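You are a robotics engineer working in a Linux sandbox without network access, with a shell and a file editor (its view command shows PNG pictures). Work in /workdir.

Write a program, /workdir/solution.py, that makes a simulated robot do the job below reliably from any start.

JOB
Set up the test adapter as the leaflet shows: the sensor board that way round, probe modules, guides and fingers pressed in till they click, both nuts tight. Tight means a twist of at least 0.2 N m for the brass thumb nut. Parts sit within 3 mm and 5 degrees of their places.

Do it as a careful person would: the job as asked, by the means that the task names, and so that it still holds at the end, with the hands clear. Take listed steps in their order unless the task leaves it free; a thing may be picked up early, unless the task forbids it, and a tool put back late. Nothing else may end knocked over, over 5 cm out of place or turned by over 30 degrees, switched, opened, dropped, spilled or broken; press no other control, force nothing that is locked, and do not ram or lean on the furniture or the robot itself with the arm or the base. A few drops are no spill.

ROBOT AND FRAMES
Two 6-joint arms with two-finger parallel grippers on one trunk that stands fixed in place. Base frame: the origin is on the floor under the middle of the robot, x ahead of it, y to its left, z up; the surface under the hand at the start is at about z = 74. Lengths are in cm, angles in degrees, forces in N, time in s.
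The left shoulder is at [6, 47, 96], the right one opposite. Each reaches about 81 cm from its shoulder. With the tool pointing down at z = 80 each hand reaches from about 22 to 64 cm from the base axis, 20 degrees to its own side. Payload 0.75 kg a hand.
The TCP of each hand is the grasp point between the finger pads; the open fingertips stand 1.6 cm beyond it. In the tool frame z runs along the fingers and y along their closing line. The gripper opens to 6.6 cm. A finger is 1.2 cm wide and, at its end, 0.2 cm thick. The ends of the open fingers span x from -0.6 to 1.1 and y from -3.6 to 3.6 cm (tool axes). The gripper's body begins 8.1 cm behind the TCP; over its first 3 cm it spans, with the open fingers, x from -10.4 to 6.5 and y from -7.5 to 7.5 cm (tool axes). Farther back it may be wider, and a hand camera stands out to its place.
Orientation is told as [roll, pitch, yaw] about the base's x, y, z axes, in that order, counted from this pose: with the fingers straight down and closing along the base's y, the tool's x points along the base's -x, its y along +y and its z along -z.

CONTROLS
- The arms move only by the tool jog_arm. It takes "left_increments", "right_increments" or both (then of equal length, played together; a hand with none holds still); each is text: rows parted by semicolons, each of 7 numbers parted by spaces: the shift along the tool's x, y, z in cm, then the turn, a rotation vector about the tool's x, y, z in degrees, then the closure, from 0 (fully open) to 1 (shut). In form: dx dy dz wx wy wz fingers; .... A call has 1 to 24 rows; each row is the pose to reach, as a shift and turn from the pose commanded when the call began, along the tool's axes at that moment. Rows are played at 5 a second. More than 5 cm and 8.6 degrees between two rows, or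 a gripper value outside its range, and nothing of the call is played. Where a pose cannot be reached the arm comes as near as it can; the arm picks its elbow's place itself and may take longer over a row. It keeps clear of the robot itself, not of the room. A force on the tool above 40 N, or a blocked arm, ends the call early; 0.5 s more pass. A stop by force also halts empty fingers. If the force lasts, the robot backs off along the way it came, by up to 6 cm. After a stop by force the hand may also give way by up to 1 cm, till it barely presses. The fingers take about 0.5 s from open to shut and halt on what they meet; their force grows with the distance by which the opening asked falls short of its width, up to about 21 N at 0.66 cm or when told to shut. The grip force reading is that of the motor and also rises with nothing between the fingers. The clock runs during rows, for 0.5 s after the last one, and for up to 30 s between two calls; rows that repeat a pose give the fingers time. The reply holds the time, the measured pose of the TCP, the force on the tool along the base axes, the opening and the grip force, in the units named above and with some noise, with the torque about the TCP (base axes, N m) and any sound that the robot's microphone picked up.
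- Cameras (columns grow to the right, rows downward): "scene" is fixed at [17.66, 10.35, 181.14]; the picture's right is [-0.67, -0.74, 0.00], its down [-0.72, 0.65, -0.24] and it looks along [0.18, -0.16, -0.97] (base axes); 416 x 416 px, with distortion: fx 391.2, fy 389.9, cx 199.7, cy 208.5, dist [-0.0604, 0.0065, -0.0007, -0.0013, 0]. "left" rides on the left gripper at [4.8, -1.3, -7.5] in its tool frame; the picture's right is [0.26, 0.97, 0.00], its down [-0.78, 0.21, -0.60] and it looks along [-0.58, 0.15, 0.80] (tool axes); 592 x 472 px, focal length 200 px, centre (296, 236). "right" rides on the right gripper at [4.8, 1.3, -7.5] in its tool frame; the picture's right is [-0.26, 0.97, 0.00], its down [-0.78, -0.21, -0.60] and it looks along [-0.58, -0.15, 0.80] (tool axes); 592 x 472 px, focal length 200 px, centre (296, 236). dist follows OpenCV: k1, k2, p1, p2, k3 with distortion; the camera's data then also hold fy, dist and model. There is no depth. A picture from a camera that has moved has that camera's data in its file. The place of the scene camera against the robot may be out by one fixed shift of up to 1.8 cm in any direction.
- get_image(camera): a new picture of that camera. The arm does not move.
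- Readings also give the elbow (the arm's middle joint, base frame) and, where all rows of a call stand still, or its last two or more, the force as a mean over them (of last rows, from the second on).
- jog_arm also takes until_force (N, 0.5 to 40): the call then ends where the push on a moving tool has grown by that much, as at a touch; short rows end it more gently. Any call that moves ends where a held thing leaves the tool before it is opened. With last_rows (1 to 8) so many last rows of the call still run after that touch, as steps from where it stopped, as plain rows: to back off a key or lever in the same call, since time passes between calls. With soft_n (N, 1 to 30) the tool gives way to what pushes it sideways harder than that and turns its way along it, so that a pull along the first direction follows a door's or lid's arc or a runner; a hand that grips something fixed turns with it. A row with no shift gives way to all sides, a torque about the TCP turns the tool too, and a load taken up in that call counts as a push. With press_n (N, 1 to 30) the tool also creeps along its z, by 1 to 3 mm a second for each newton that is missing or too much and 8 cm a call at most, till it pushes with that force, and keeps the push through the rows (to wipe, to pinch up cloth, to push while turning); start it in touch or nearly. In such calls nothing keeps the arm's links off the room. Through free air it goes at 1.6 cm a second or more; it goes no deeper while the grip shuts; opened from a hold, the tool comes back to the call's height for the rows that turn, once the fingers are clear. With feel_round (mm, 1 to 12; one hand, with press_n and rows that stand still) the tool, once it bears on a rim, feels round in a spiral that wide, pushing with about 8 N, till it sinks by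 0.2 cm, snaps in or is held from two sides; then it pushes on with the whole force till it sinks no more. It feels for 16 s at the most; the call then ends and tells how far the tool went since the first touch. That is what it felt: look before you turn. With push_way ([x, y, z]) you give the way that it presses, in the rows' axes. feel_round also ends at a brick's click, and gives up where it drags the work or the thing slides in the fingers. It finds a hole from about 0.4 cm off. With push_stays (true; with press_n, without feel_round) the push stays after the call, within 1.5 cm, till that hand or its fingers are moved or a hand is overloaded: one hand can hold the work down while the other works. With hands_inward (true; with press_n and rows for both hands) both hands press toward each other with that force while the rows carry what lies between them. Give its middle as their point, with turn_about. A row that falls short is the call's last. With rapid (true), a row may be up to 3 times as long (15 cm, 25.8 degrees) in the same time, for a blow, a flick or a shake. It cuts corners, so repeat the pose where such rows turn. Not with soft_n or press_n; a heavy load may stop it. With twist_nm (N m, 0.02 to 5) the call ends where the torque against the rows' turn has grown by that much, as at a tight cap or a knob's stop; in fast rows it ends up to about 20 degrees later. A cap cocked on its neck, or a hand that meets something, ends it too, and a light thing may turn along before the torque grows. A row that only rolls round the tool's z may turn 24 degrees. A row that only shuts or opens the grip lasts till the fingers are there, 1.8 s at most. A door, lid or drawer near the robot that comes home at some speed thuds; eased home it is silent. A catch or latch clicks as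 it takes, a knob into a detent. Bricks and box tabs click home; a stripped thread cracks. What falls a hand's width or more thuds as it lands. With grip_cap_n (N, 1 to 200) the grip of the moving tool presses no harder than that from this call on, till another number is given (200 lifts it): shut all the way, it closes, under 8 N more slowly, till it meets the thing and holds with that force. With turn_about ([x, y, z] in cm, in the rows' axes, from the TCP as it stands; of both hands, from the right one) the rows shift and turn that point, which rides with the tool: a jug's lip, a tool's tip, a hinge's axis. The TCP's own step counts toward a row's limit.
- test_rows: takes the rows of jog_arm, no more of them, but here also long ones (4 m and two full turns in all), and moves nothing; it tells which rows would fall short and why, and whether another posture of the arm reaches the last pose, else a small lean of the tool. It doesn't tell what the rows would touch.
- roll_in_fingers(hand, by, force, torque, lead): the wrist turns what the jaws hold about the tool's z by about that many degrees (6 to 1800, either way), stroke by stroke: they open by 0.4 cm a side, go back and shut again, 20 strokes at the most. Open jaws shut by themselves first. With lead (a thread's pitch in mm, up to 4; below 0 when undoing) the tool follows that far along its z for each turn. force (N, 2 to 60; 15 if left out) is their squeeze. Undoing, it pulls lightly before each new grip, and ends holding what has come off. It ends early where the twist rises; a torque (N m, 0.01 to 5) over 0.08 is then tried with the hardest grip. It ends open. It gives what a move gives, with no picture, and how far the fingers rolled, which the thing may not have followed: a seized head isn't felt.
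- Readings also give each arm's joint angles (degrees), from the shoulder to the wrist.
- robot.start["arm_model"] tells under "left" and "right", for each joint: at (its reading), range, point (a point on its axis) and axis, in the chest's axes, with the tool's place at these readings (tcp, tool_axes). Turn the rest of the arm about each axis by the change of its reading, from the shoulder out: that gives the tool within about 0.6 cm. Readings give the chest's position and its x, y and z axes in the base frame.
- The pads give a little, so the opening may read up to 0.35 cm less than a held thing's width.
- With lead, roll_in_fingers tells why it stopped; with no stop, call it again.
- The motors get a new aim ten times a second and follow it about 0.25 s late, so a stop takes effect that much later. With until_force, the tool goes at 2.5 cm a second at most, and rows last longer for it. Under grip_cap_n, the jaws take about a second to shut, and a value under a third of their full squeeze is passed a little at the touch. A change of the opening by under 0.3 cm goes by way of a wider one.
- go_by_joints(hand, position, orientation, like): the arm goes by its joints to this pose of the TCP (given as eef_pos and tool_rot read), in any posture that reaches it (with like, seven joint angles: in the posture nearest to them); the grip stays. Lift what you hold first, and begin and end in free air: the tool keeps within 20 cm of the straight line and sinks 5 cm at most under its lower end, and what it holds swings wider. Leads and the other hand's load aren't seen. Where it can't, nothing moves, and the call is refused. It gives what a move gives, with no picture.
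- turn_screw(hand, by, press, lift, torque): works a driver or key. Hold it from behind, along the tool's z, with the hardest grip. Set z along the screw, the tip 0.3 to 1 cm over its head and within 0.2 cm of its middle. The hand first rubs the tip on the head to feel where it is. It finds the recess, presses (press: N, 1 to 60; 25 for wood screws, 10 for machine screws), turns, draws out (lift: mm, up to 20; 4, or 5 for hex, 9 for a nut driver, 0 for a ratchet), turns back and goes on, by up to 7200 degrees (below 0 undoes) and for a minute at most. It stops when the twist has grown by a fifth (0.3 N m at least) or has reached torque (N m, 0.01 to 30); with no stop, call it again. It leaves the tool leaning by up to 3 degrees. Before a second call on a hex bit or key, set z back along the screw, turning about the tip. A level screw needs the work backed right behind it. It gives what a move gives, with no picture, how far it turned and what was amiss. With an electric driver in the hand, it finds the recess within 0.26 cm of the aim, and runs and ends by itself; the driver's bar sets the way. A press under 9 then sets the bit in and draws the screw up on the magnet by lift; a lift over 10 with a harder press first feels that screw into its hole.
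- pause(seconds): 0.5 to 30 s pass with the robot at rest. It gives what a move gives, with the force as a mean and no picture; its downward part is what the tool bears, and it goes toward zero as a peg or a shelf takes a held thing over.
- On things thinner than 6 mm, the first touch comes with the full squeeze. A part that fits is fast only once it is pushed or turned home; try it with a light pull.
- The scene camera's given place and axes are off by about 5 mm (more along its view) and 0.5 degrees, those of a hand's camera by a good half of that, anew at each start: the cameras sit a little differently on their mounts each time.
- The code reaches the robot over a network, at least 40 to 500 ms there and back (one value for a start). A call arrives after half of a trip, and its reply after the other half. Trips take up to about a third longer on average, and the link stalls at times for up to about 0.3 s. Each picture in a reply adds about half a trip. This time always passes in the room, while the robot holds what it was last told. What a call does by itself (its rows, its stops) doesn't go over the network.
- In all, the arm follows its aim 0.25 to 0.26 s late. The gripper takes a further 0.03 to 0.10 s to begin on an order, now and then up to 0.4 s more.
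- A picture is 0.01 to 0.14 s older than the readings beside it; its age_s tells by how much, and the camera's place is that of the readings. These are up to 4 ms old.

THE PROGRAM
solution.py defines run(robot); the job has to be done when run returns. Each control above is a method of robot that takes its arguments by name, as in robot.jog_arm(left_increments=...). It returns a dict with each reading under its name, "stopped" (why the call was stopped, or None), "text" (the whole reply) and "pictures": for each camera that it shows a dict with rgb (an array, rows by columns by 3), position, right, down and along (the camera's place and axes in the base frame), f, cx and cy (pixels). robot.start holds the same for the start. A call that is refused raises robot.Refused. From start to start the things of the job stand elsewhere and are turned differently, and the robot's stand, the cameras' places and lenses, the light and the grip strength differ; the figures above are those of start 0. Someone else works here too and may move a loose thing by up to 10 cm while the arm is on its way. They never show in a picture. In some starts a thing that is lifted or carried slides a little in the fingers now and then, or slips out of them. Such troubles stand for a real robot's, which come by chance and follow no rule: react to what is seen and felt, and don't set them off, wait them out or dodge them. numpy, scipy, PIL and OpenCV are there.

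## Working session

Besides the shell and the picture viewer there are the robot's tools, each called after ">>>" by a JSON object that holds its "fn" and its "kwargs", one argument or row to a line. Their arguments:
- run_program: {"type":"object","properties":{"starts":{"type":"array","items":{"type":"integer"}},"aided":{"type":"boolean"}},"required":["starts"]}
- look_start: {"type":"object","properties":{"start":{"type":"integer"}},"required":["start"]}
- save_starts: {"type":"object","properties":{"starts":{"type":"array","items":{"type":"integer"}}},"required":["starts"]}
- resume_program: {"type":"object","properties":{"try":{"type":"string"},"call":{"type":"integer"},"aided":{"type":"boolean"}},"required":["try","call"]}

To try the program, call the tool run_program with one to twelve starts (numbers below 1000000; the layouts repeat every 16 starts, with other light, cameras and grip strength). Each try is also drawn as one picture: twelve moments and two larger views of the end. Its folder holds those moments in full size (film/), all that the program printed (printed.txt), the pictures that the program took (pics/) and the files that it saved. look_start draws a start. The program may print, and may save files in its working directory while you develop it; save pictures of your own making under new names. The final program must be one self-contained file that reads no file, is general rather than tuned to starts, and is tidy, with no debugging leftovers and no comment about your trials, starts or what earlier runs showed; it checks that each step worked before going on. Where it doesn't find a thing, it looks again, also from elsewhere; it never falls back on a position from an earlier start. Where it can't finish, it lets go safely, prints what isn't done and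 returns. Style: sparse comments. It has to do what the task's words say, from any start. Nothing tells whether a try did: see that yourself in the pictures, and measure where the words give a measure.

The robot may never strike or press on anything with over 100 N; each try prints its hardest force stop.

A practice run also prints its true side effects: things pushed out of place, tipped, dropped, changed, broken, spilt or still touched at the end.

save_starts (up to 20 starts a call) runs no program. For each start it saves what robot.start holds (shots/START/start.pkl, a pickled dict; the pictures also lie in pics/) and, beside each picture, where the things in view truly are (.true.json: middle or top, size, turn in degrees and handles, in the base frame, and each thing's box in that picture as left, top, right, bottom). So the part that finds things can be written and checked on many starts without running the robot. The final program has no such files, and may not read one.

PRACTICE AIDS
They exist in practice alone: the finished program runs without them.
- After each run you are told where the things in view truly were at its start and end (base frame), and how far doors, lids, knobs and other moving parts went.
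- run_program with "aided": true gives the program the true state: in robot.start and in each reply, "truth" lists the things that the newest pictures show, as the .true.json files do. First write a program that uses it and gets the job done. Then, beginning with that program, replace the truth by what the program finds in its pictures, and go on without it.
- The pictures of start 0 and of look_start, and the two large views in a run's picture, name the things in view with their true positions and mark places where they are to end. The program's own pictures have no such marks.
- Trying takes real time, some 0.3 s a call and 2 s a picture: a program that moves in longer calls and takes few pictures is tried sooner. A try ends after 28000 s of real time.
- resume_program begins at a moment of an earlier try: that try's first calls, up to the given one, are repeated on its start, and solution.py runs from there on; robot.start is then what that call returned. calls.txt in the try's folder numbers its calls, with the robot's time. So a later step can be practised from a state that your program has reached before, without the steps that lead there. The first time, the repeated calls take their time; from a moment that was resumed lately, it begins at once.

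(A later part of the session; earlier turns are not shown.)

```bash
cd /workdir && cat src/e_plan.py
```

```text
# ------------------------------------------------------------ grips and room

PAD = np.array([0.5, 0.0, 1.3])
TIP_CORNERS = np.array([(-0.6, 0.0, 1.66), (1.1, 0.0, 1.66)])


def hull(points):
    return np.asarray(points), np.unique(ConvexHull(points).equations.round(5), axis=0)


FINGER = [hull(np.vstack([corners((-0.6, 1.1), (0, 0.22), (1.66,)), corners((-2.8, 2.5), (0.4, 2.95), (-4.3, -5.9))])),
          hull(SLIDE)]
BODY = [hull(corners(*span)) for span in (
    ((-2.3, 2.1), (-7.6, 7.6), (-9.9, -7.3)), ((2.0, 6.6), (0.1, 2.9), (-9.4, -6.8)),
    ((-4.0, 3.2), (-3.4, 3.4), (-23.0, -9.8)), ((-11.5, -4.0), (-2.5, 2.5), (-13.7, -9.3)))]


def skin(shape):
    """Points on the edges and faces of a shape's solids."""
    if not hasattr(shape, 'skin'):
        points = []
        for low, high in shape.boxes:
            for axis in range(3):
                for step in (0.2, 0.7):
                    spans = [np.linspace(a, b, int((b - a) / step) + 2) if (k == axis) == (step < 0.5) else (a, b)
                             for k, (a, b) in enumerate(zip(low, high))]
                    points.append(corners(*spans))
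        for x, y, z0, z1, r in shape.drums:
            turn = np.linspace(0, 2 * np.pi, int(r * 20) + 4)
            points += [np.c_[x + r * np.cos(turn), y + r * np.sin(turn), np.full(len(turn), z)]
                       for z in np.linspace(z0, z1, int((z1 - z0) / 0.35) + 2)]
        shape.skin = np.vstack(points)
    return shape.skin


def distance_to(shape, points):
    nearest = np.full(len(points), np.inf)
    for low, high in shape.boxes:
        nearest = np.minimum(nearest, np.maximum(low - points, points - high).max(1))
    for x, y, z0, z1, r in shape.drums:
        aside = np.hypot(points[:, 0] - x, points[:, 1] - y) - r
        nearest = np.minimum(nearest, np.max([aside, z0 - points[:, 2], points[:, 2] - z1], 0))
    return nearest


class Room:
    """The solids of some things and the table, to keep the hand clear of."""

    def __init__(self, placed):
        self.placed = placed
        self.points = np.vstack([np.zeros((1, 3))] + [apply(T, skin(shape)) for shape, T in placed])

    def clearance(self, side, T, width):
        """How far the fingers and the hand's body are from the nearest solid."""
        local = apply(inv(T), self.points)
        local = local[(np.abs(local[:, 1]) < 10) & (np.abs(local[:, 0] + 2.5) < 11.5) & (local[:, 2] < 4)]
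        near = local[(np.abs(local[:, 0]) < 4) & (local[:, 2] > -9)]
        near[:, 1] = np.abs(near[:, 1]) - width / 2
        back = local[local[:, 2] < -4] * [1, -1 if side == 'left' else 1, 1]
        fingers, body = (min([3.0] + [(points @ faces[:, :3].T + faces[:, 3]).max(1).min() for _, faces in hulls
                                      if len(points)]) for points, hulls in ((near, FINGER), (back, BODY)))
        tips = apply(T, np.vstack([on_finger(FINGER[0][0], width, sign) for sign in (-1, 1)]))
        for shape, pose in self.placed:
            if norm(pose[:2, 3] - T[:2, 3]) < 16:
                fingers = min(fingers, distance_to(shape, apply(inv(pose), tips)).min())
        mirrored = np.vstack([points for points, _ in BODY]) * [1, -1 if side == 'left' else 1, 1]
        return min(fingers, tips[:, 2].min() - TABLE), min(body, apply(T, mirrored)[:, 2].min() - TABLE)

    def distance(self, shape, T):
        """How far a shape at that pose is from the nearest solid."""
        near = self.points[np.abs(self.points - T[:3, 3]).max(1) < np.abs(skin(shape)).max() * 1.5 + 5]
        return min(5.0, distance_to(shape, apply(inv(T), near)).min()) if len(near) else 5.0


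class Grip:
    """A way to hold a thing: the tool's pose in the thing's frame, and the width between the pads.

    A canted grip leans across the fingers too, to reach farther; level is the same grip without that.
    In a rough grip the thing may turn any way.
    """

    def __init__(self, point, floor, heading, tilt, width, cost, back=0.0, cant=0):
        R = rot(rz(heading)[:, 0] * cant) @ leaning(heading, tilt)
        place = point - (R @ PAD + back * rz(heading)[:, 0])[:2]
        self.pose = frame(np.r_[place, floor - abs(cant) / 55 - (TIP_CORNERS @ R.T)[:, 2].min()], R)
        self.heading, self.tilt, self.width, self.cant = heading, tilt, width, cant
        self.cost, self.cornered, self.rough = cost + (tilt / 45) ** 4 + abs(cant) / 8, heading % 90 != 0, False
        self.level = Grip(point, floor, heading, tilt, width, cost, back) if cant else self


def grips(floor, heading, width, cost=0.0, point=(0.0, 0.0), back=0.0, tilts=range(15, 56, 4), cant=0):
    """Grips at all tilts; floor is the height of the fingers' lowest corner."""
    return [Grip(np.array(point), floor, heading, tilt, width, cost, back, cant) for tilt in tilts]


def rough_grips(shape, rest):
    points, found = apply(rest.pose, skin(shape)), []
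    for heading in range(0, 360, 12):
        width = 2 * np.abs(points @ rz(heading)[:, 1]).max()
        found += grips(0.15, heading, width, tilts=range(7, 64, 8)) if width < OPEN - 1 else []
    for grip in found:
        grip.pose, grip.rough = inv(rest.pose) @ grip.pose, True
    return found


def strain(arm, T):
    """How awkward a pose is for the arm; endless where it is out of reach."""
    if not 20 < norm(wrist_of(arm.side, T)) < 62.5:
        return np.inf
    q = arm.joints(T)
    margin = np.minimum(q - LIMITS[:, 0], LIMITS[:, 1] - q).min()
    if margin < 0:
        return np.inf
    return (max(0, 40 - q[2]) / 10) ** 2 + (max(0, 20 - abs(q[4])) / 10) ** 2 + max(0, 1 - margin / 5) \
        + (q[3] / 130) ** 2 + (q[5] / 170) ** 2


def tightness(fingers, body):
    if fingers < -0.1 or body < 0.3:
        return np.inf
    return 4 * max(0, 0.3 - fingers) + 15 * max(0, -fingers) + 2 * max(0, 1.2 - body) ** 2


def stance(arm, kind, pose, grip, room, spare, rise, bound=np.inf, pivot=0.0):
    """The cheapest tool pose for this grip on a thing at that pose, with its cost; the thing may pivot that much."""
    poses = [pose @ turn @ grip.pose for turn in kind.turns]
    best = bound, None
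    for cost, T in sorted(((strain(arm, T), T) for T in poses), key=lambda option: option[0]):
        if cost >= best[0]:
            break
        cost = max(cost, strain(arm, shifted(T, rise * UP)))
        cost += min(2.0, strain(arm, T @ frame(PAD, ry(pivot)) @ frame(-PAD))) if pivot else 0
        cost += tightness(*room.clearance(arm.side, T, grip.width + spare)) if cost < best[0] else 0
        best = (cost, T) if cost < best[0] else best
    return best if best[1] is not None else (np.inf, None)


# --------------------------------------------------------- kinds and their seats

class Rest:
    """A way for a thing to lie; pose leads from a level frame on its support to the thing's own."""

    def __init__(self, pose, spots, grips, span, steady=True):
        self.pose, self.spots, self.grips, self.span, self.steady = pose, spots, grips, span, steady


class Kind:
    """A sort of part: its shape, the turns that leave it the same, and the ways it can lie, upright first."""

    def __init__(self, name, shape, spots, grips=(), turns=(0, 180), steady=True):
        self.name, self.shape, self.turns = name, shape, [frame(turn=rz(angle)) for angle in turns]
        self.round, self.foot = len(turns) > 2, -skin(shape)[:, 2].min()
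        span = 0 if self.round else 360 // len(turns)
        self.rests = [Rest(frame(self.foot * UP), [(colour, points + self.foot * UP, weight)
                                                   for colour, points, weight in spots], grips, span, steady)]

    def fallen(self, colour, size, turns):
        """Adds the ways in which a small part of that body size may lie after a fall."""
        for turn in turns:
            middle = turn @ (0, 0, size[2] / 2)
            pose = frame(np.r_[-middle[:2], -(skin(self.shape) @ turn.T)[:, 2].min()], turn)
            extent, height = np.abs(turn @ size), middle[2] + pose[2, 3]
            inverted, own = turn[2, 2] < -0.5, []
            for heading in (0, 90, 180, 270):
                endwise = abs(rz(heading)[:, 1] @ turn[:, 2]) > 0.5
                width = np.ptp(skin(self.shape)[:, 2]) if endwise else np.abs(rz(heading)[:, 1]) @ extent
                if not (endwise and self.round):
                    own += grips(max(0.12, height - 0.8), heading, width, 2.0 * endwise,
                                 tilts=range(-15, 35, 12) if endwise else range(-50, 56, 7))
            for grip in own:
                grip.pose = inv(pose) @ grip.pose
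            self.rests.append(Rest(pose, blob(colour, extent[:2], height), own,
                                   0 if inverted and self.round else 180 if inverted else 360, not inverted))
        return self


class Thing:
    """A part on the table; astray tells that it isn't where pose says, and fumbles how often it got away from a grip."""

    def __init__(self, kind, pose, holder=None):
        self.kind, self.pose, self.holder, self.rest = kind, pose, holder, kind.rests[0]
        self.astray, self.done, self.fumbles = False, False, 0


def blob(colour, size, z):
    """The coloured spots of a small part."""
    around = rim((0, 0), np.add(size, 1.7), z)
    return [(colour, patch((0, 0), np.multiply(size, 0.85), z), 2.0), (colour, around, -1.0), ('mat', around, 0.5)]


def slab(colour, size, z, inner=None):
    """The coloured spots of a large part."""
    inner = patch((0, 0), size, z, (3, 10)) if inner is None else inner
    return [(colour, inner, 2.0), ('mat', rim((0, 0), np.add(size, 2.2), z / 2, 24), 1.0)]


ROUND = range(-180, 180, 12)
ON_SIDE, ON_END, INVERTED = rx(90), ry(90), rx(180)
POCKETS = corners((-2.9, 2.9), (7.2, 2.4, -2.4, -7.2), (1.2,))
STANDS = corners((0,), (4.5, 0, -4.5), (4.2,))

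LEAFLET = Kind('leaflet', leaflet_shape(), [
    ('white', patch((2.5, 0), (3, 40), 0, (3, 16)), 2.0), ('mat', patch((-1.2, 0), (0, 40), 0, (1, 16)), 1.5),
    ('mat', corners((1.0,), (-24, -23, 23, 24), (0,)), 0.7)], turns=(0,))
BASE = Kind('base', base_shape(), [('white', patch((0, 0), (9, 23), 0, (4, 10)), 2.0),
                                   ('mat', rim((0, 0), np.array([11.5, 25.5]), -1, 24), 1.5)])
TRAY = Kind('tray', tray_shape(), slab('black', (10, 18), 1.2, np.vstack([
    patch((0, 0), (0, 18), 1.2, (1, 8)), patch((0, 0), (10, 14.4), 1.2, (4, 3))])))
STAND = Kind('finger stand', block_shape(), slab('black', (5.8, 12.8), 4.0, corners((-1.8, 1.8), range(-5, 6, 2), (3.6,)))
             + [('black', STANDS + 1.3 * UP, -0.4)])
CARRIER = Kind('carrier', carrier_shape(), slab('white', (5.6, 21.6), PLATE, np.vstack([
    corners((-1.9, 0, 1.9), (-10, -8.3, -6.6, 6.6, 8.3, 10), (PLATE,)), corners((-2.2, 2.2), range(-4, 5, 2), (PLATE,))]))
    + [('white', patch((0, 0), (0, 10), 0.4, (1, 5)), -0.7)],
    grips(0.1, 0, 5.04, point=(0, 8.28)) + grips(0.1, 0, 5.04, point=(0, -8.28)))
BOARD = Kind('sensor board', board_shape(), [
    ('green', corners((-1.5, 0, 1.5), (-3.7, -2.5, 2.3, 3.8, 5.3), (0.16,)), 2.0),
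    ('green', rim((0, 0), np.array([6.2, 14]), 0), -1.0), ('white', patch((0, 0), (2, 2.6), 1.5, (2, 2)), 0.5),
    ('blue', patch((0, -5.4), (3, 0), 1, (3, 1)), 1.0)],
    sum((grips(0.4, heading + half, width, cost) for half in (0, 180)
         for heading, width, cost in ((0, 3.0, 0), (90, 2.4, 0), (38.6, 3.84, 0.5), (-38.6, 3.84, 0.5))), []), (0,))
BAR = Kind('bar', bridge_shape(), slab('brown', (3.6, 21.6), BRIDGE),
           sum((grips(0.1, 90, 3.6, 0.3 * s, (0, -s)) for s in (0, 2, 3, 4, 6)), [])
           + sum((grips(0.1, 90, 3.7, tilts=range(-15, 46, 10), cant=cant) for cant in (0, -7, 7, -13, 13, -19, 19)), []))
MODULE_GRIPS = grips(1.6, 0, 0.6, back=-0.1) + grips(1.6, 90, 1.6, 2.5, back=-0.2) \
    + grips(1.6, 64, 1.7, 1.5, back=-0.2) + grips(1.6, -64, 1.7, 1.5, back=-0.2)
RED, BLUE, YELLOW = (Kind(colour + ' probe module', module_shape(), blob(colour, (2.6, 1.5), 0.7), MODULE_GRIPS)
                     .fallen(colour, (2.6, 1.5, 1.4), (ON_SIDE, ON_END, INVERTED)) for colour in ('red', 'blue', 'yellow'))
GUIDE = Kind('guide', guide_shape(), blob('black', (3.2, 1.2), 0.7), grips(0.15, 0, 1.2) + grips(0.2, 90, 3.2)
             + grips(0.15, 69.6, 3.39, 0.5) + grips(0.15, -69.6, 3.39, 0.5)).fallen('black', (3.2, 1.2, 1.2), (ON_SIDE, ON_END))
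SHORT_SLEEVE = Kind('short sleeve', sleeve_shape(SHORT), blob('black', (1.7, 1.7), 0.9), grips(0.4, 0, 1.76),
                    ROUND).fallen('black', (1.76, 1.76, SHORT), (ON_SIDE,))
TALL_SLEEVE = Kind('tall sleeve', sleeve_shape(TALL), [
    ('grey', rim((0, 0), np.full(2, 1.1), TALL, 8), 2.0), ('grey', rim((0, 0), np.full(2, 3.4), TALL), -1.0),
    ('mat', rim((0, 0), np.full(2, 4.4), 1.5), 0.5)], grips(1.3, 0, 1.76), ROUND).fallen('grey', (1.76, 1.76, TALL), (ON_SIDE,))
NUT = Kind('nut', nut_shape(), blob('yellow', (2.3, 2.3), 0.9), grips(0.3, 0, 2.5), ROUND) \
    .fallen('yellow', (2.5, 2.5, 1.4), (ON_SIDE, INVERTED))
WHITE_PIN, ORANGE_PIN = (Kind(name + ' finger', pin_shape(length), blob(colour, (1.5, 1.5), 0.9), grips(0.25, 0, 1.6), ROUND, False)
                         .fallen(colour, (1.6, 1.6, 1.4), (ON_SIDE, INVERTED))
                         for name, colour, length in (('white', 'grey', 3.8), ('orange', 'orange', 2.4)))


class Seat:
    """A part's place on the base plate.

    The part may first touch at entry above it, is led down by reach from there, and is in its hole once it
    has sunk by depth. The fingers need room down to release above the seat. Host is the part that has the
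    hole. The hand aims by beyond past the hole's middle, and still pushes with keep while the fingers open.
    """

    def __init__(self, kind, y, z, way, entry, reach, depth, release=0.0, host=None, beyond=0.0, keep=3.5):
        self.kind, self.pose, self.way, self.host = kind, frame((0, y, z)), way, host
        self.entry, self.reach, self.depth, self.release = entry, reach, depth, release
        self.beyond, self.keep, self.thing, self.filled = beyond, keep, None, False


def leaflet_steps():
    deck, top = SHORT + PLATE, SHORT + PLATE + TALL + BRIDGE
    return [
        [Seat(kind, (2.5 - k) * 1.9, 0, 'click', 0.7, 0.1, 0.22, beyond=0.13, keep=-1.5)
         for k, kind in enumerate((RED, BLUE, YELLOW, YELLOW, RED, BLUE))],
        [Seat(SHORT_SLEEVE, y, 0, 'slip_on', STUD_TOP, 0.6, 0.35, 0.1) for y in (-STUD, STUD)],
        [Seat(CARRIER, 0, SHORT, 'span', STUD_TOP - SHORT, 0.5, 0.3, 0.3)],
        [Seat(GUIDE, y, deck, 'click', 0.6, 0.1, 0.22, host=CARRIER) for y in (-6.83, 6.83)],
        [Seat(BOARD, 0, deck, 'slip_on', 1.15, 0.6, 0.35, host=CARRIER)],
        [Seat(TALL_SLEEVE, y, deck, 'slip_on', STUD_TOP - deck, 0.6, 0.35, 0.1) for y in (-STUD, STUD)],
        [Seat(BAR, 0, top - BRIDGE, 'span', STUD_TOP - top + BRIDGE, 0.5, 0.3, 0.3)],
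        [Seat(NUT, y, top, 'slip_on', STUD_TOP - top, 0.6, 0.3, 0.8) for y in (-STUD, STUD)],
        [Seat(kind, y, top, 'click', kind.foot, 0.6, 0.4, host=BAR)
         for kind, y in ((WHITE_PIN, 4.2), (ORANGE_PIN, 0), (WHITE_PIN, -4.2))]]
```

```bash
cd /workdir && cat src/f_bench.py
```

```text
# ---------------------------------------------------------- finding the parts

WORK_AREA = ((53.0, -5.0), (28.0, 52.0))
ASIDE = frame((24, -56, 100), leaning(-25, 5))
BASE_VIEWS = (((-6.5, -10, 16), 30, 15), ((-4.5, -4, 14), 0, 35), ((-1.5, -12, 12), 80, 30))
SWEEP = ((48, -11), (48, 6), (50, -30), (66, -36), (50, 26), (34, -22), (34, -2), (34, 20), (64, 22), (45, -48))
TOPS = {TRAY: 1.2, STAND: 4.2, BASE: 0.0, CARRIER: PLATE, BOARD: 0.16, BAR: BRIDGE}
GROUND = dict.fromkeys((CARRIER, BOARD, BAR), TABLE + 1.2)


def colour_match(view, thing, pose):
    """How well the picture shows a thing's own colour at that pose."""
    colour, points, _ = thing.rest.spots[0]
    points = apply(pose @ inv(thing.rest.pose), points)
    points = points[view.sees(view.project(points))]
    return tint(view, colour, points[None])[0] if len(points) else 0.0


class Bench:
    """Keeps track of the things on the table, looks for them, and leads the hands clear of them."""

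    def __init__(self, robot):
        self.robot, self.things, self.heard, self.misses = robot, [], [], []
        self.arms = [Arm(robot, side, self.heard) for side in ('left', 'right')]
        self.hold = self.active = self.rig = self.scene = None
        self.scene_shift = np.zeros(3)

    def every(self, kind):
        return [thing for thing in self.things if thing.kind is kind]

    def placed(self, *skip):
        skip += (self.hold.thing,) if self.hold else ()
        return [(thing.kind.shape, thing.pose) for thing in self.things
                if thing not in skip and not thing.astray and not (thing.holder and thing.holder.astray)]

    def in_view(self, *skip):
        return self.placed(*skip) + ([(self.hold.thing.kind.shape, self.hold.place)] if self.hold else [])

    def go(self, arm, T):
        """Travels to T at the lowest height that keeps the hand and its load clear."""
        if self.active not in (None, arm):
            self.go(self.active, sided(self.active.side, ASIDE))
        self.active = arm
        if arm.lost:
            arm.regain()
        room, hold = Room(self.placed()), self.hold
        parts = [TIP_CORNERS] + ([apply(hold.pose, skin(hold.thing.kind.shape)[::5])] if hold else [])
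        hang = max(pose[2, 3] - apply(pose, np.vstack(parts))[:, 2].min() for pose in (arm.pose, T))

        def leeway(q):
            pose = forward(arm.side, q + arm.errors[:6])
            fingers, body = room.clearance(arm.side, pose, arm.width)
            return min(fingers, body - 0.3, room.distance(hold.thing.kind.shape, pose @ hold.pose) if hold else 1.0)

        wanted = min(1.0, leeway(arm.q) - 0.1, leeway(arm.joints(T)) - 0.1)
        close = norm(gap(arm.pose, T)[:2]) < 3 and norm(gap(arm.pose, T)[3:]) < 20
        best = -np.inf, None
        for floor in (0.0, 81.0, 83.5, 86.0, 89.0, 94.0)[not close:]:
            path = arm.way(T, floor + hang)
            least = min(leeway((a + b) / 2) for a, b in zip(path, path[1:]))
            least = min([least] + [leeway(q) for q in path])
            best = (least, path) if least > best[0] + 0.1 else best
            if least >= wanted:
                break
        dbg('go', arm.side, T[:3, 3], 'floor', floor, 'least %.2f wanted %.2f' % (best[0], wanted), len(path))
        if best[0] < min(wanted, 0.0) - 0.2:
            raise Halt('the %s hand has no free way' % arm.side)
        arm.follow(best[1])

    def overview(self):
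        """A scene picture with both arms out of the way."""
        if self.active:
            self.go(self.active, sided(self.active.side, ASIDE))
        self.active = None
        self.scene = View(self.robot.get_image(camera='scene')['pictures']['scene'])
        self.scene.pose = shifted(self.scene.pose, self.scene_shift)
        return self.scene

    def vantage(self, place, height=21.0):
        """Takes a hand camera over that place on the table; returns the arm, or None if it is out of reach."""
        for arm in sorted(self.arms, key=lambda a: norm(sided(a.side, frame(SHOULDER))[:2, 3] - place) - 8 * (a is self.active)):
            way = unit(np.r_[place - sided(arm.side, frame(SHOULDER))[:2, 3], 0])
            for tilt in (5, 12, 19, 26, 33):
                R = leaning(np.degrees(np.arctan2(way[1], way[0])), tilt)
                eye = np.r_[place, TABLE + height] - way * height * np.tan(np.radians(tilt + 17))
                T = frame(eye - R @ arm.nominal[:3, 3], R)
                if strain(arm, T) < 2.5 and min(Room(self.placed()).clearance(arm.side, T, OPEN)) > 1.5:
                    arm.fingers(OPEN, 1)
                    self.go(arm, T)
                    return arm
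        return None

    def outlooks(self, places):
        for place in places:
            arm = self.vantage(np.array(place, float))
            if arm:
                yield arm, arm.look(), (place, (14, 14))

    def supports(self, kind, area):
        """The levels on which a thing may lie in that area: height, part of the area, and what carries it."""
        levels = [(z, area, None) for z in {TABLE, GROUND.get(kind, TABLE)}]
        for thing in self.things:
            if thing.kind in TOPS and not thing.astray and kind not in (TRAY, STAND):
                outline = apply(thing.pose, skin(thing.kind.shape))[:, :2]
                low = np.maximum(outline.min(0), np.subtract(*area))
                high = np.minimum(outline.max(0), np.add(*area))
                if (high > low).all():
                    levels.append((thing.pose[2, 3] + TOPS[thing.kind], ((low + high) / 2, (high - low) / 2), thing))
        return levels

    def proposals(self, view, kind, area, rests, levels):
        """Poses at which the colours fit a thing of that kind and no known thing is in the way, best first."""
        others, found = self.placed(), []
        room, middle = Room(others), skin(kind.shape).mean(0, keepdims=True)
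        taken = np.array([np.zeros(3)] + [apply(T, skin(shape).mean(0)) for shape, T in others])
        for rest in rests:
            yaws = np.arange(0, max(rest.span, 1), 6 if np.ptp(skin(kind.shape)) > 10 else 15)
            for z, part, support in levels:
                for score, level in hunt(view, rest.spots, part, z, yaws, 5):
                    pose = level @ rest.pose
                    under = apply(inv(support.pose), level[:3, 3][None]) if support else None
                    if support and distance_to(support.kind.shape, under)[0] > 0.3:
                        continue
                    hidden = any(shape.hides(apply(inv(T), view.pose[:3, 3]), apply(inv(T) @ pose, middle), 0)[0]
                                 for shape, T in others)
                    alone = np.linalg.norm(taken - apply(pose, middle), axis=1).min() > 1.25
                    if score > 0.55 and alone and not hidden and room.distance(kind.shape, shifted(pose, 0.3 * UP)) > -0.35:
                        found.append((score, rest, pose))
        return sorted(found, key=lambda option: -option[0])

    def fit(self, arm, view, shape, pose, rest, own, others):
        """Fits a shape that lies near that pose; own is the doubt about it in its level frame."""
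        cov = self.rig.doubt(arm, pose) + np.linalg.inv(carried(spread(own), rest.pose))
        return locate(view, shape, pose, np.linalg.inv(cov), others)

    def spot(self, arm, view, kind, area, rests, levels):
        """The thing of that kind that colours and edges bear out best in a hand camera's view: merit, rest and pose."""
        best = 0.0, None, None
        for score, rest, pose in self.proposals(view, kind, area, rests, levels)[:7]:
            turn = 0.01 if not rest.span else 3 if kind in TOPS else 9
            fit = self.fit(arm, view, kind.shape, pose, rest, (0.35, 0.35, 0.05, 0.5, 0.5, turn), self.placed())
            merit = score + fit.share - 0.15 * sum(r is rest and norm(gap(T, pose)[:2]) < 1.2 for r, T in self.misses)
            dbg('  cand', kind.name, kind.rests.index(rest), pose[:3, 3], 'score %.2f share %.2f n %d' % (score, fit.share, fit.count))
            if fit.share > 0.35 and fit.count > 5 and merit > best[0]:
                best = merit, rest, fit.pose
        dbg(snap('spot', view, [(kind.shape, best[2])] if best[1] else []))
        return best

    def seek(self, arm, view, kind, area, rests, levels):
        """Looks for a thing in that view, and closer if in doubt; returns a margin (over 0 if sure), its rest and pose."""
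        (merit, rest, pose), least = self.spot(arm, view, kind, area, rests, levels), 1.52
        if 1.15 < merit and (merit < least or len(rests) > 1):
            arm = self.vantage(pose[:2, 3], 24.0 if kind in TOPS else 17.0)
            if arm:
                area, least = (pose[:2, 3], (2.5, 2.5)), 1.35
                merit, rest, pose = self.spot(arm, arm.look(), kind, area, rests, [(z, area, on) for z, _, on in levels])
        return merit - least, rest, pose

    def shift(self, thing, pose):
        """Moves a thing in the record, with what it holds."""
        for other in self.things:
            if other.holder is thing:
                other.pose = pose @ inv(thing.pose) @ other.pose
        thing.pose = pose

    def find(self, thing):
        """Looks for a thing that has gone astray: near its last place first, then all over the table."""
        kind, last = thing.kind, thing.pose[:2, 3]
        around = [last + step for step in ((0, 0), (-9, 0), (0, -10), (0, 10), (7, 0))]
        best = -0.2, None, None
        for places in (around, sorted(SWEEP, key=lambda place: norm(place - last))):
            for arm, view, area in self.outlooks(places):
                best = max(best, self.seek(arm, view, kind, area, kind.rests, self.supports(kind, area)), key=lambda f: f[0])
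                if best[0] > 0:
                    break
            margin, rest, pose = best
            if rest and (margin > 0 or kind not in TOPS):
                thing.rest, thing.astray, thing.fumbles = rest, False, thing.fumbles + 2 * (margin <= 0)
                return self.shift(thing, min((pose @ turn for turn in kind.turns[:1 if kind.round else 2]),
                                             key=lambda T: norm(between(thing.pose, T)[3:])))
        raise Halt('the %s is nowhere to be seen' % kind.name)

    def sight(self, arm, thing):
        """Measures a thing, with its holder, from close by; marks it as astray if it isn't there."""
        view, main = arm.look(), thing.holder or thing
        shape, kids = Shape().add(main.kind.shape), [other for other in self.things if other.holder is main]
        for kid in kids:
            shape.add(kid.kind.shape, apply(inv(main.pose), kid.pose[:3, 3]))
        tip, turn = (0.12 if main.rest is main.kind.rests[0] else 2.0), (2.0 if main.kind in TOPS else 6.0)
        fit = self.fit(arm, view, shape, main.pose, main.rest,
                       (0.6, 0.6, 0.04, tip, tip, turn if main.rest.span else 0.01), self.placed(main, *kids))
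        match = colour_match(view, thing, fit.pose @ inv(main.pose) @ thing.pose)
        dbg('sight', thing.kind.name, 'share %.2f n %d tint %.2f' % (fit.share, fit.count, match), between(main.pose, fit.pose), snap('sight', view, [(shape, fit.pose)]))
        if fit.share < (0.42 if kids or main.kind in TOPS else 0.3) or (match < 0.2 and not kids):
            main.astray = True
            self.misses.append((main.rest, main.pose))
            raise Halt('the %s is not where it was' % main.kind.name)
        self.shift(main, fit.pose)
        if match < 0.2:
            thing.astray, thing.holder = True, None
            raise Halt('the %s is not in its holder' % thing.kind.name)

    def calibrate(self, base):
        self.rig = Rig(self.arms, base)
        for arm in self.arms:
            known, good = self.rig.learn_mount(arm, self.robot.start['pictures'][arm.side]), 0
            for place, heading, tilt in BASE_VIEWS * 2:
                T = sided(arm.side, frame(place, leaning(heading, tilt)))
                self.go(arm, shifted(T, self.rig.base()[:3, 3]))
                picture = self.robot.get_image(camera=arm.side)['pictures'][arm.side]
                known = known or self.rig.learn_mount(arm, picture)
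                good += self.rig.learn_base(arm, arm.view_of(picture), BASE.shape) is not None
                dbg('calib', arm.side, known, good, arm.errors, self.rig.state[24:])
                if good == len(BASE_VIEWS):
                    break
            if good < 2:
                raise Halt('the %s camera cannot make out the base plate' % arm.side)
        self.scene_shift = (self.rig.base()[:3, 3] - base[:3, 3]) * [1, 1, 0]
        self.scene.pose = shifted(self.scene.pose, self.scene_shift)

    def add(self, kind, pose):
        thing = Thing(kind, pose if kind.round or len(kind.turns) < 2 or abs(yaw_of(pose)) < 90 else pose @ kind.turns[1])
        self.things.append(thing)
        dbg('found', kind.name, pose[:3, 3], '%.1f' % yaw_of(thing.pose))
        return thing

    def fill(self, view, holder, places, kinds, height):
        """Shares the kinds out among a holder's places by the colours seen there."""
        spots = apply(holder.pose, places[:, None] + patch((0, 0), (1.0, 1.0), height))
        match = np.array([tint(view, kind.rests[0].spots[0][0], spots) for kind in kinds])
        for k, i in zip(*linear_sum_assignment(-match)):
            self.things.append(Thing(kinds[k], holder.pose @ frame(places[i]), holder))
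        dbg('fill', [(kinds[k].name[:3], i, '%.2f' % match[k, i]) for k, i in zip(*linear_sum_assignment(-match))])

    def survey(self):
        """Finds the base plate, calibrates the arms on it, and finds every part."""
        for arm in self.arms:
            self.go(arm, sided(arm.side, ASIDE))
        for _ in range(3):
            found = self.proposals(self.overview(), BASE, WORK_AREA, BASE.rests, [(TABLE, WORK_AREA, None)])
            if found and found[0][0] > 0.8:
                break
        if not found:
            raise Halt('the base plate is nowhere to be seen')
        base = self.add(BASE, found[0][2])
        self.calibrate(base.pose)
        base.pose = self.rig.base()
        behind = base.pose[:2, 3] + (14, 0), (8, 25)
        for score, pose in hunt(self.scene, LEAFLET.rests[0].spots, behind, TABLE, np.arange(-30, 31, 4)):
            if score > 0.7:
                self.add(LEAFLET, pose)
        missing, hints = [TRAY, STAND, CARRIER, BOARD, BAR, NUT, NUT], []
        for kind in list(missing):
            found = self.proposals(self.scene, kind, WORK_AREA, kind.rests[:1], [(GROUND.get(kind, TABLE), WORK_AREA, None)])
            dbg('scene', kind.name, ['%.2f' % f[0] for f in found])
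            if found and found[0][0] > 0.8:
                self.stock(self.scene, self.add(kind, found[0][2]))
                missing.remove(kind)
            elif found:
                hints.append(found[0][2][:2, 3])
        missing += 2 * [TALL_SLEEVE] + 2 * [SHORT_SLEEVE]
        dbg(snap('scene', self.scene, self.placed()))
        for arm, view, area in self.outlooks(hints + list(SWEEP)):
            kinds = list(dict.fromkeys(missing))
            while kinds:
                searches = {kind: (arm, view, kind, area, kind.rests[:1], [(GROUND.get(kind, TABLE), area, None)]) for kind in kinds}
                merits = {kind: self.spot(*search)[0] for kind, search in searches.items()}
                best = max(merits, key=merits.get)
                margin, _, pose = self.seek(*searches[best])
                if margin > 0:
                    self.stock(view, self.add(best, pose))
                    missing.remove(best)
                kinds = [kind for kind in kinds if merits[kind] > 1.15 and kind in missing and (margin > 0 or kind is not best)]
            if not missing:
                return
        raise Halt('not found: ' + ', '.join(kind.name for kind in missing))

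    def stock(self, view, thing):
        if thing.kind is TRAY:
            self.fill(view, thing, POCKETS, 2 * [RED, BLUE, YELLOW, GUIDE], 0.9)
        if thing.kind is STAND:
            self.fill(view, thing, STANDS, [WHITE_PIN, WHITE_PIN, ORANGE_PIN], 1.2)
```

```bash
cd /workdir && cat src/g_hands.py
```

```text
# ------------------------------------------------------- picking and carrying

class Hold:
    """A planned or made grip on a thing; pose is the thing's in the tool's frame, and goal where it is to go.

    With a rest, the goal is a place on the table on the way; without, it is the seat in the base plate's frame.
    """

    def __init__(self, arm, thing, grip, source, goal, rest=None):
        self.arm, self.thing, self.grip, self.source, self.goal, self.rest = arm, thing, grip, source, goal, rest
        self.pose, self.anchor, self.turned, self.tries = inv(grip.pose), None, 0.0, 0

    @property
    def place(self):
        return self.arm.pose @ self.pose

    def tool(self, T):
        return T @ inv(self.pose)


class Hands(Bench):
    """Chooses grips, picks things up and puts them down."""

    def stances(self, thing, pose, grips, spare, rise, pivot=0.0):
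        """For each arm and grip that suit the thing at that pose: the cost, the tool's pose and no rest."""
        room = Room(self.placed(thing) + [(thing.kind.shape, pose)])
        found = {(arm, grip): stance(arm, thing.kind, pose, grip, room, spare, rise, pivot=pivot)
                 for arm in self.arms for grip in grips}
        return {key: (cost + key[1].cost, T, None) for key, (cost, T) in found.items() if T is not None}

    def cheapest(self, thing, pose, ends, bound=np.inf):
        """Of the grips that suit the end of a move, the best for the thing at that pose too: its cost and the move."""
        room, best = Room(self.placed(thing) + [(thing.kind.shape, pose)]), (bound, None)
        for (arm, grip), (cost, there, rest) in sorted(ends.items(), key=lambda item: item[1][0]):
            if cost < best[0]:
                more, here = stance(arm, thing.kind, pose, grip, room, 1.2, 4, best[0] - cost)
                if here is not None:
                    best = cost + more, Hold(arm, thing, grip, here, there @ inv(grip.level.pose), rest)
        return best if best[1] else (np.inf, None)

    def free_places(self, thing, rest):
        """Poses on the bare mat, well clear of the other things."""
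        room, poses = Room(self.placed(thing)), []
        outline = apply(rest.pose, skin(thing.kind.shape)[::7]) * [1, 1, 0]
        outline = np.vstack([outline + step for step in corners((-1.5, 1.5), (-1.5, 1.5), (0,))])
        for place in corners(np.arange(29, 52, 4.4), np.arange(-30, 31, 5), (TABLE,)):
            for yaw in range(0, max(rest.span, 1), 30):
                level = frame(place, rz(yaw))
                if apply(level, outline)[:, 0].min() > 23 and tint(self.scene, 'mat', apply(level, outline)[None])[0] > 0.9 \
                        and room.distance(thing.kind.shape, level @ rest.pose) > 3.5:
                    poses.append(level @ rest.pose)
        return poses

    def relay(self, thing, onward, bounds):
        """Ends of moves on the table, for the arms and grips in bounds, from which the onward moves can be made.

        onward holds the ends of these for each way to lie; an end has to cost less than its bound.
        """
        ends, bounds, base = {}, dict(bounds), self.rig.base()
        for rest in [rest for rest in onward if rest.steady and onward[rest] and bounds]:
            for pose in self.free_places(thing, rest):
                more = 0.02 * (norm(gap(pose, thing.pose)[:2]) + norm(gap(pose, base)[:2]))
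                more += self.cheapest(thing, pose, onward[rest], max(bounds.values()) - more)[0]
                room = Room(self.placed(thing) + [(thing.kind.shape, pose)])
                for (arm, grip), bound in bounds.items():
                    if more + grip.cost < bound:
                        cost, T = stance(arm, thing.kind, pose, grip.level, room, 1.2, 4, bound - more - grip.cost)
                        if T is not None:
                            ends[arm, grip] = more + grip.cost + cost, T, rest
                            bounds[arm, grip] = ends[arm, grip][0] - 0.1
            if ends:
                break
        return ends

    def salvage(self, thing):
        """A move by any grip, for a thing that lies awkwardly; it has no goal yet."""
        found = self.stances(thing, thing.pose, rough_grips(thing.kind.shape, thing.rest), 0.6, 4)
        if not found:
            raise Halt('no grip gets at the %s' % thing.kind.name)
        (arm, grip), (_, T, _) = min(found.items(), key=lambda item: item[1][0] + 0.3 * item[0][1].width)
        dbg('salvage', arm.side, grip.heading, grip.tilt, grip.width)
        return Hold(arm, thing, grip, T, None, thing.rest)

    def plan(self, thing, seat):
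        """The next move of a thing: to its seat, or else to a place on the table from which it can go on."""
        if thing.fumbles > 1 and thing.holder is None and thing.kind not in TOPS:
            return self.salvage(thing)
        base, rests = self.rig.base(), thing.kind.rests
        goal = base @ shifted(seat.pose, seat.release * UP)

        def at_seat(rest):
            return self.stances(thing, goal, [grip for grip in rest.grips if not grip.cant], 0.3,
                                seat.entry + 2 - seat.release, 5.0 * (seat.way == 'click'))

        cost, hold = self.cheapest(thing, thing.pose, at_seat(thing.rest))
        dbg('plan', thing.kind.name, 'direct %.2f' % cost, hold and (hold.arm.side, hold.grip.heading, hold.grip.tilt))
        if hold:
            hold.goal = shifted(inv(base) @ hold.goal, -seat.release * UP)
        if cost < 4.3:
            return hold
        bound, onward = np.clip(cost - 2.5, 4.3, 25), {rest: at_seat(rest) for rest in rests}
        if not any(onward.values()):
            raise Halt('no hand gets to the seat of the %s' % thing.kind.name)
        starts = {key: bound - start[0] + key[1].cost
                  for key, start in self.stances(thing, thing.pose, thing.rest.grips, 1.2, 4).items()}
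        hold = self.cheapest(thing, thing.pose, self.relay(thing, onward, starts))[1] or hold
        for rest in [rest for rest in [thing.rest] + rests[1:2] if rest.steady and starts]:
            if hold is None:
                ends = self.relay(thing, onward, {(arm, grip): 16 for arm in self.arms for grip in rest.grips})
                hold = self.cheapest(thing, thing.pose, self.relay(thing, {rest: ends}, starts))[1]
        if hold is None:
            return self.salvage(thing)
        dbg(hold.rest and say('  staged', rests.index(hold.rest), hold.arm.side, hold.grip.heading, hold.grip.tilt, hold.grip.cant, hold.goal[:3, 3], '%.0f' % yaw_of(hold.goal @ inv(hold.rest.pose))))
        return hold

    def opening(self, arm, T, widths, margin):
        """The widest of these openings at which the fingers have room."""
        room, widths = Room(self.placed()), np.minimum(widths, OPEN)
        clear = np.array([room.clearance(arm.side, T, width)[0] for width in widths])
        return widths[clear >= min(margin, clear[0] - 0.03)].max()

    def pick(self, hold, lift):
        arm, thing, grip = hold.arm, hold.thing, hold.grip
        own, T = inv(thing.pose) @ hold.source, hold.source
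        width = self.opening(arm, T, grip.width + np.array([1.2, 1.7, 2.2]) - 0.6 * grip.rough, 0.4)
        thing.fumbles += 1
        arm.fingers(width, 1)
        for _ in range(2):
            self.go(arm, shifted(T, 4 * UP))
            if not grip.rough:
                self.sight(arm, thing)
            T, before = thing.pose @ own, T
            if norm(gap(before, T)[:2]) < 0.9:
                break
        if strain(arm, T) == np.inf or min(Room(self.placed()).clearance(arm.side, T, width - 0.2)) < -0.25:
            raise Halt('the %s needs another grip' % thing.kind.name)
        arm.slide(arm.hover(T, PAD, 1.8, 0.16))
        miss = gap(T, arm.pose)
        arm.fingers(0, 4)
        dbg('grip', '%.2f of %.2f' % (arm.width, grip.width), miss[:3], gap(T, arm.pose))
        if grip.rough and arm.width > 0.3:
            grip.width = arm.width + 0.2
        if not -0.5 < arm.width - grip.width < 0.25:
            thing.astray = arm.width < 0.5 or thing.holder is None
            self.misses.append((thing.rest, thing.pose))
            arm.fingers(width)
            raise Halt('the grip on the %s went wrong' % thing.kind.name)
        hold.pose = shifted(inv(grip.pose), (apply(inv(arm.pose) @ T, PAD) - PAD) * [1, 0, 1])
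        self.hold, thing.holder, thing.fumbles = hold, None, 0
        arm.move(shifted(arm.pose, lift * UP), 1.5)
        self.inspect(arm.look())

    def inspect(self, view):
        """Measures how the thing sits between the pads, where it can slide and pivot."""
        hold, pad = self.hold, frame(PAD)
        if hold.arm.width < hold.grip.width - 0.9:
            raise Halt('the %s has left the fingers' % hold.thing.kind.name)
        if hold.grip.rough:
            return
        own = hold.grip.pose @ pad
        step = between(pad, hold.pose @ own) * [1, 0, 1, 0, 1, 0]
        step[:3] = step[:3] if hold.anchor is None else hold.anchor
        prior = nudge(pad, step) @ inv(own)

        def measure(slide, pivot, twist=0.25):
            cov = np.linalg.inv(carried(spread(slide, 0.03, slide, twist, pivot, twist), inv(pad) @ prior))
            cov[4:, 4:] += np.diag([(hold.grip.cant / 2) ** 2, 4.0 * hold.grip.cornered])
            return locate(view, hold.thing.kind.shape, hold.arm.pose @ prior, np.linalg.inv(cov), self.placed())

        fit = first = measure(*((0.14, 1.5) if hold.anchor is None else (0.06, 4.0)))
        for play in ((0.4, 10.0), (0.25, 15.0, 6.0), (0.5, 30.0)):
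            other = measure(*play)
            fit = other if other.share > fit.share + 0.1 and other.count > fit.count else fit
            if fit.share > 0.62:
                break
        hold.pose = inv(hold.arm.pose) @ fit.pose
        step = between(pad, hold.pose @ own)
        hold.turned = norm(step[3:])
        if fit is not first or hold.anchor is None:
            hold.anchor = step[:3] * [1, 0, 1]
        dbg('  held %.2f %.2f n %d' % (first.share, fit.share, fit.count), step, hold.arm.width, snap('held', view, [(hold.thing.kind.shape, fit.pose)]))

    def let_go(self, pose):
        """Opens the fingers as far as there is room and draws the hand back; the thing is then at that pose."""
        hold, arm = self.hold, self.hold.arm
        width = self.opening(arm, arm.pose, hold.grip.width + np.array([0.5, 0.8, 1.1, 1.4]), 0.15)
        before = arm.pose
        arm.fingers(width)
        dbg('  release %.2f %.2f' % (width, arm.width), gap(before, arm.pose))
        if arm.width > width + 0.15:
            arm.fingers(arm.width + 0.4)
        hold.thing.pose, hold.thing.rest, self.hold = pose, hold.rest or hold.thing.kind.rests[0], None
        away = shifted(arm.pose, 2 * UP - 2 * arm.pose[:3, 2])
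        try:
            arm.move(away, 1.5)
        except Halt:  # the robot may halt as the fingers lose touch with the thing
            arm.move(away, 1.5)

    def put_down(self):
        """Sets the held thing on the table: level, or as it hangs if it has turned too far in the fingers."""
        hold, arm = self.hold, self.hold.arm

        def on_table():
            planned, T = hold.goal @ hold.grip.level.pose, hold.tool(hold.goal)
            if hold.grip.cant or strain(arm, T) > strain(arm, planned) + 3 or norm(gap(planned, T)[3:]) > 15:
                T = planned
            lowest = apply(T, np.vstack([TIP_CORNERS, apply(hold.pose, skin(hold.thing.kind.shape))]))[:, 2].min()
            return shifted(T, (TABLE - lowest) * UP)

        self.go(arm, shifted(on_table(), 2.5 * UP))
        self.inspect(arm.look())
        arm.slide(arm.hover(on_table(), PAD, 0.8, 0.4) + 0.12)
        dbg('put', gap(arm.pose, on_table()), arm.reply[arm.side + '_ft_force'])
        askew = norm(gap(hold.goal, hold.place)[3:5]) > 20 + abs(hold.grip.cant)
        hold.thing.astray = askew or hold.grip.rough or not hold.rest.steady
        self.let_go(shifted(hold.goal, (hold.place - hold.goal)[:3, 3] * [1, 1, 0]))

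    def set_aside(self):
        """Puts the held thing on the table, where the hand can get at it again with ease."""
        hold, room = self.hold, Room(self.placed())
        handy, kind = sided(hold.arm.side, frame((38, -14, TABLE))), hold.thing.kind
        for rest in [hold.rest] if hold.grip.rough else sorted(kind.rests, key=lambda rest: not rest.steady):
            for pose in sorted(self.free_places(hold.thing, rest), key=lambda T: norm(gap(T, handy)[:2])):
                T = stance(hold.arm, kind, pose, hold.grip.level, room, 1.2, 4, 2.5, 10.0)[1]
                if T is not None:
                    hold.goal, hold.rest = T @ inv(hold.grip.level.pose), rest
                    return self.put_down()
        raise Halt('there is no room for the %s' % kind.name)

    def recover(self):
        """Brings the hand into free air after a mishap and notes whether it still holds anything."""
        arm, hold = self.active, self.hold
        if arm is None:
            return
        arm.take(self.robot.pause(seconds=1.0))
        if hold and arm.width < hold.grip.width - 0.9:
            hold.thing.pose, hold.thing.astray, self.hold = hold.place, True, None
        if hold is None and arm.closure == 1 and arm.width > 0.4:
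            arm.fingers(arm.width + 1)
        on_stud = self.hold and norm(hold.place[:2, 3] - self.rig.base()[:2, 3]) < 11
        rise = self.rig.base()[2, 3] + STUD_TOP + hold.thing.kind.foot + 1.2 - hold.place[2, 3] if on_stud else 0
        arm.move(shifted(arm.pose, np.clip(max(rise, 83 - arm.pose[2, 3]), 1.5, 11) * UP), 1.2)
        if self.hold:
            self.inspect(arm.look())
```

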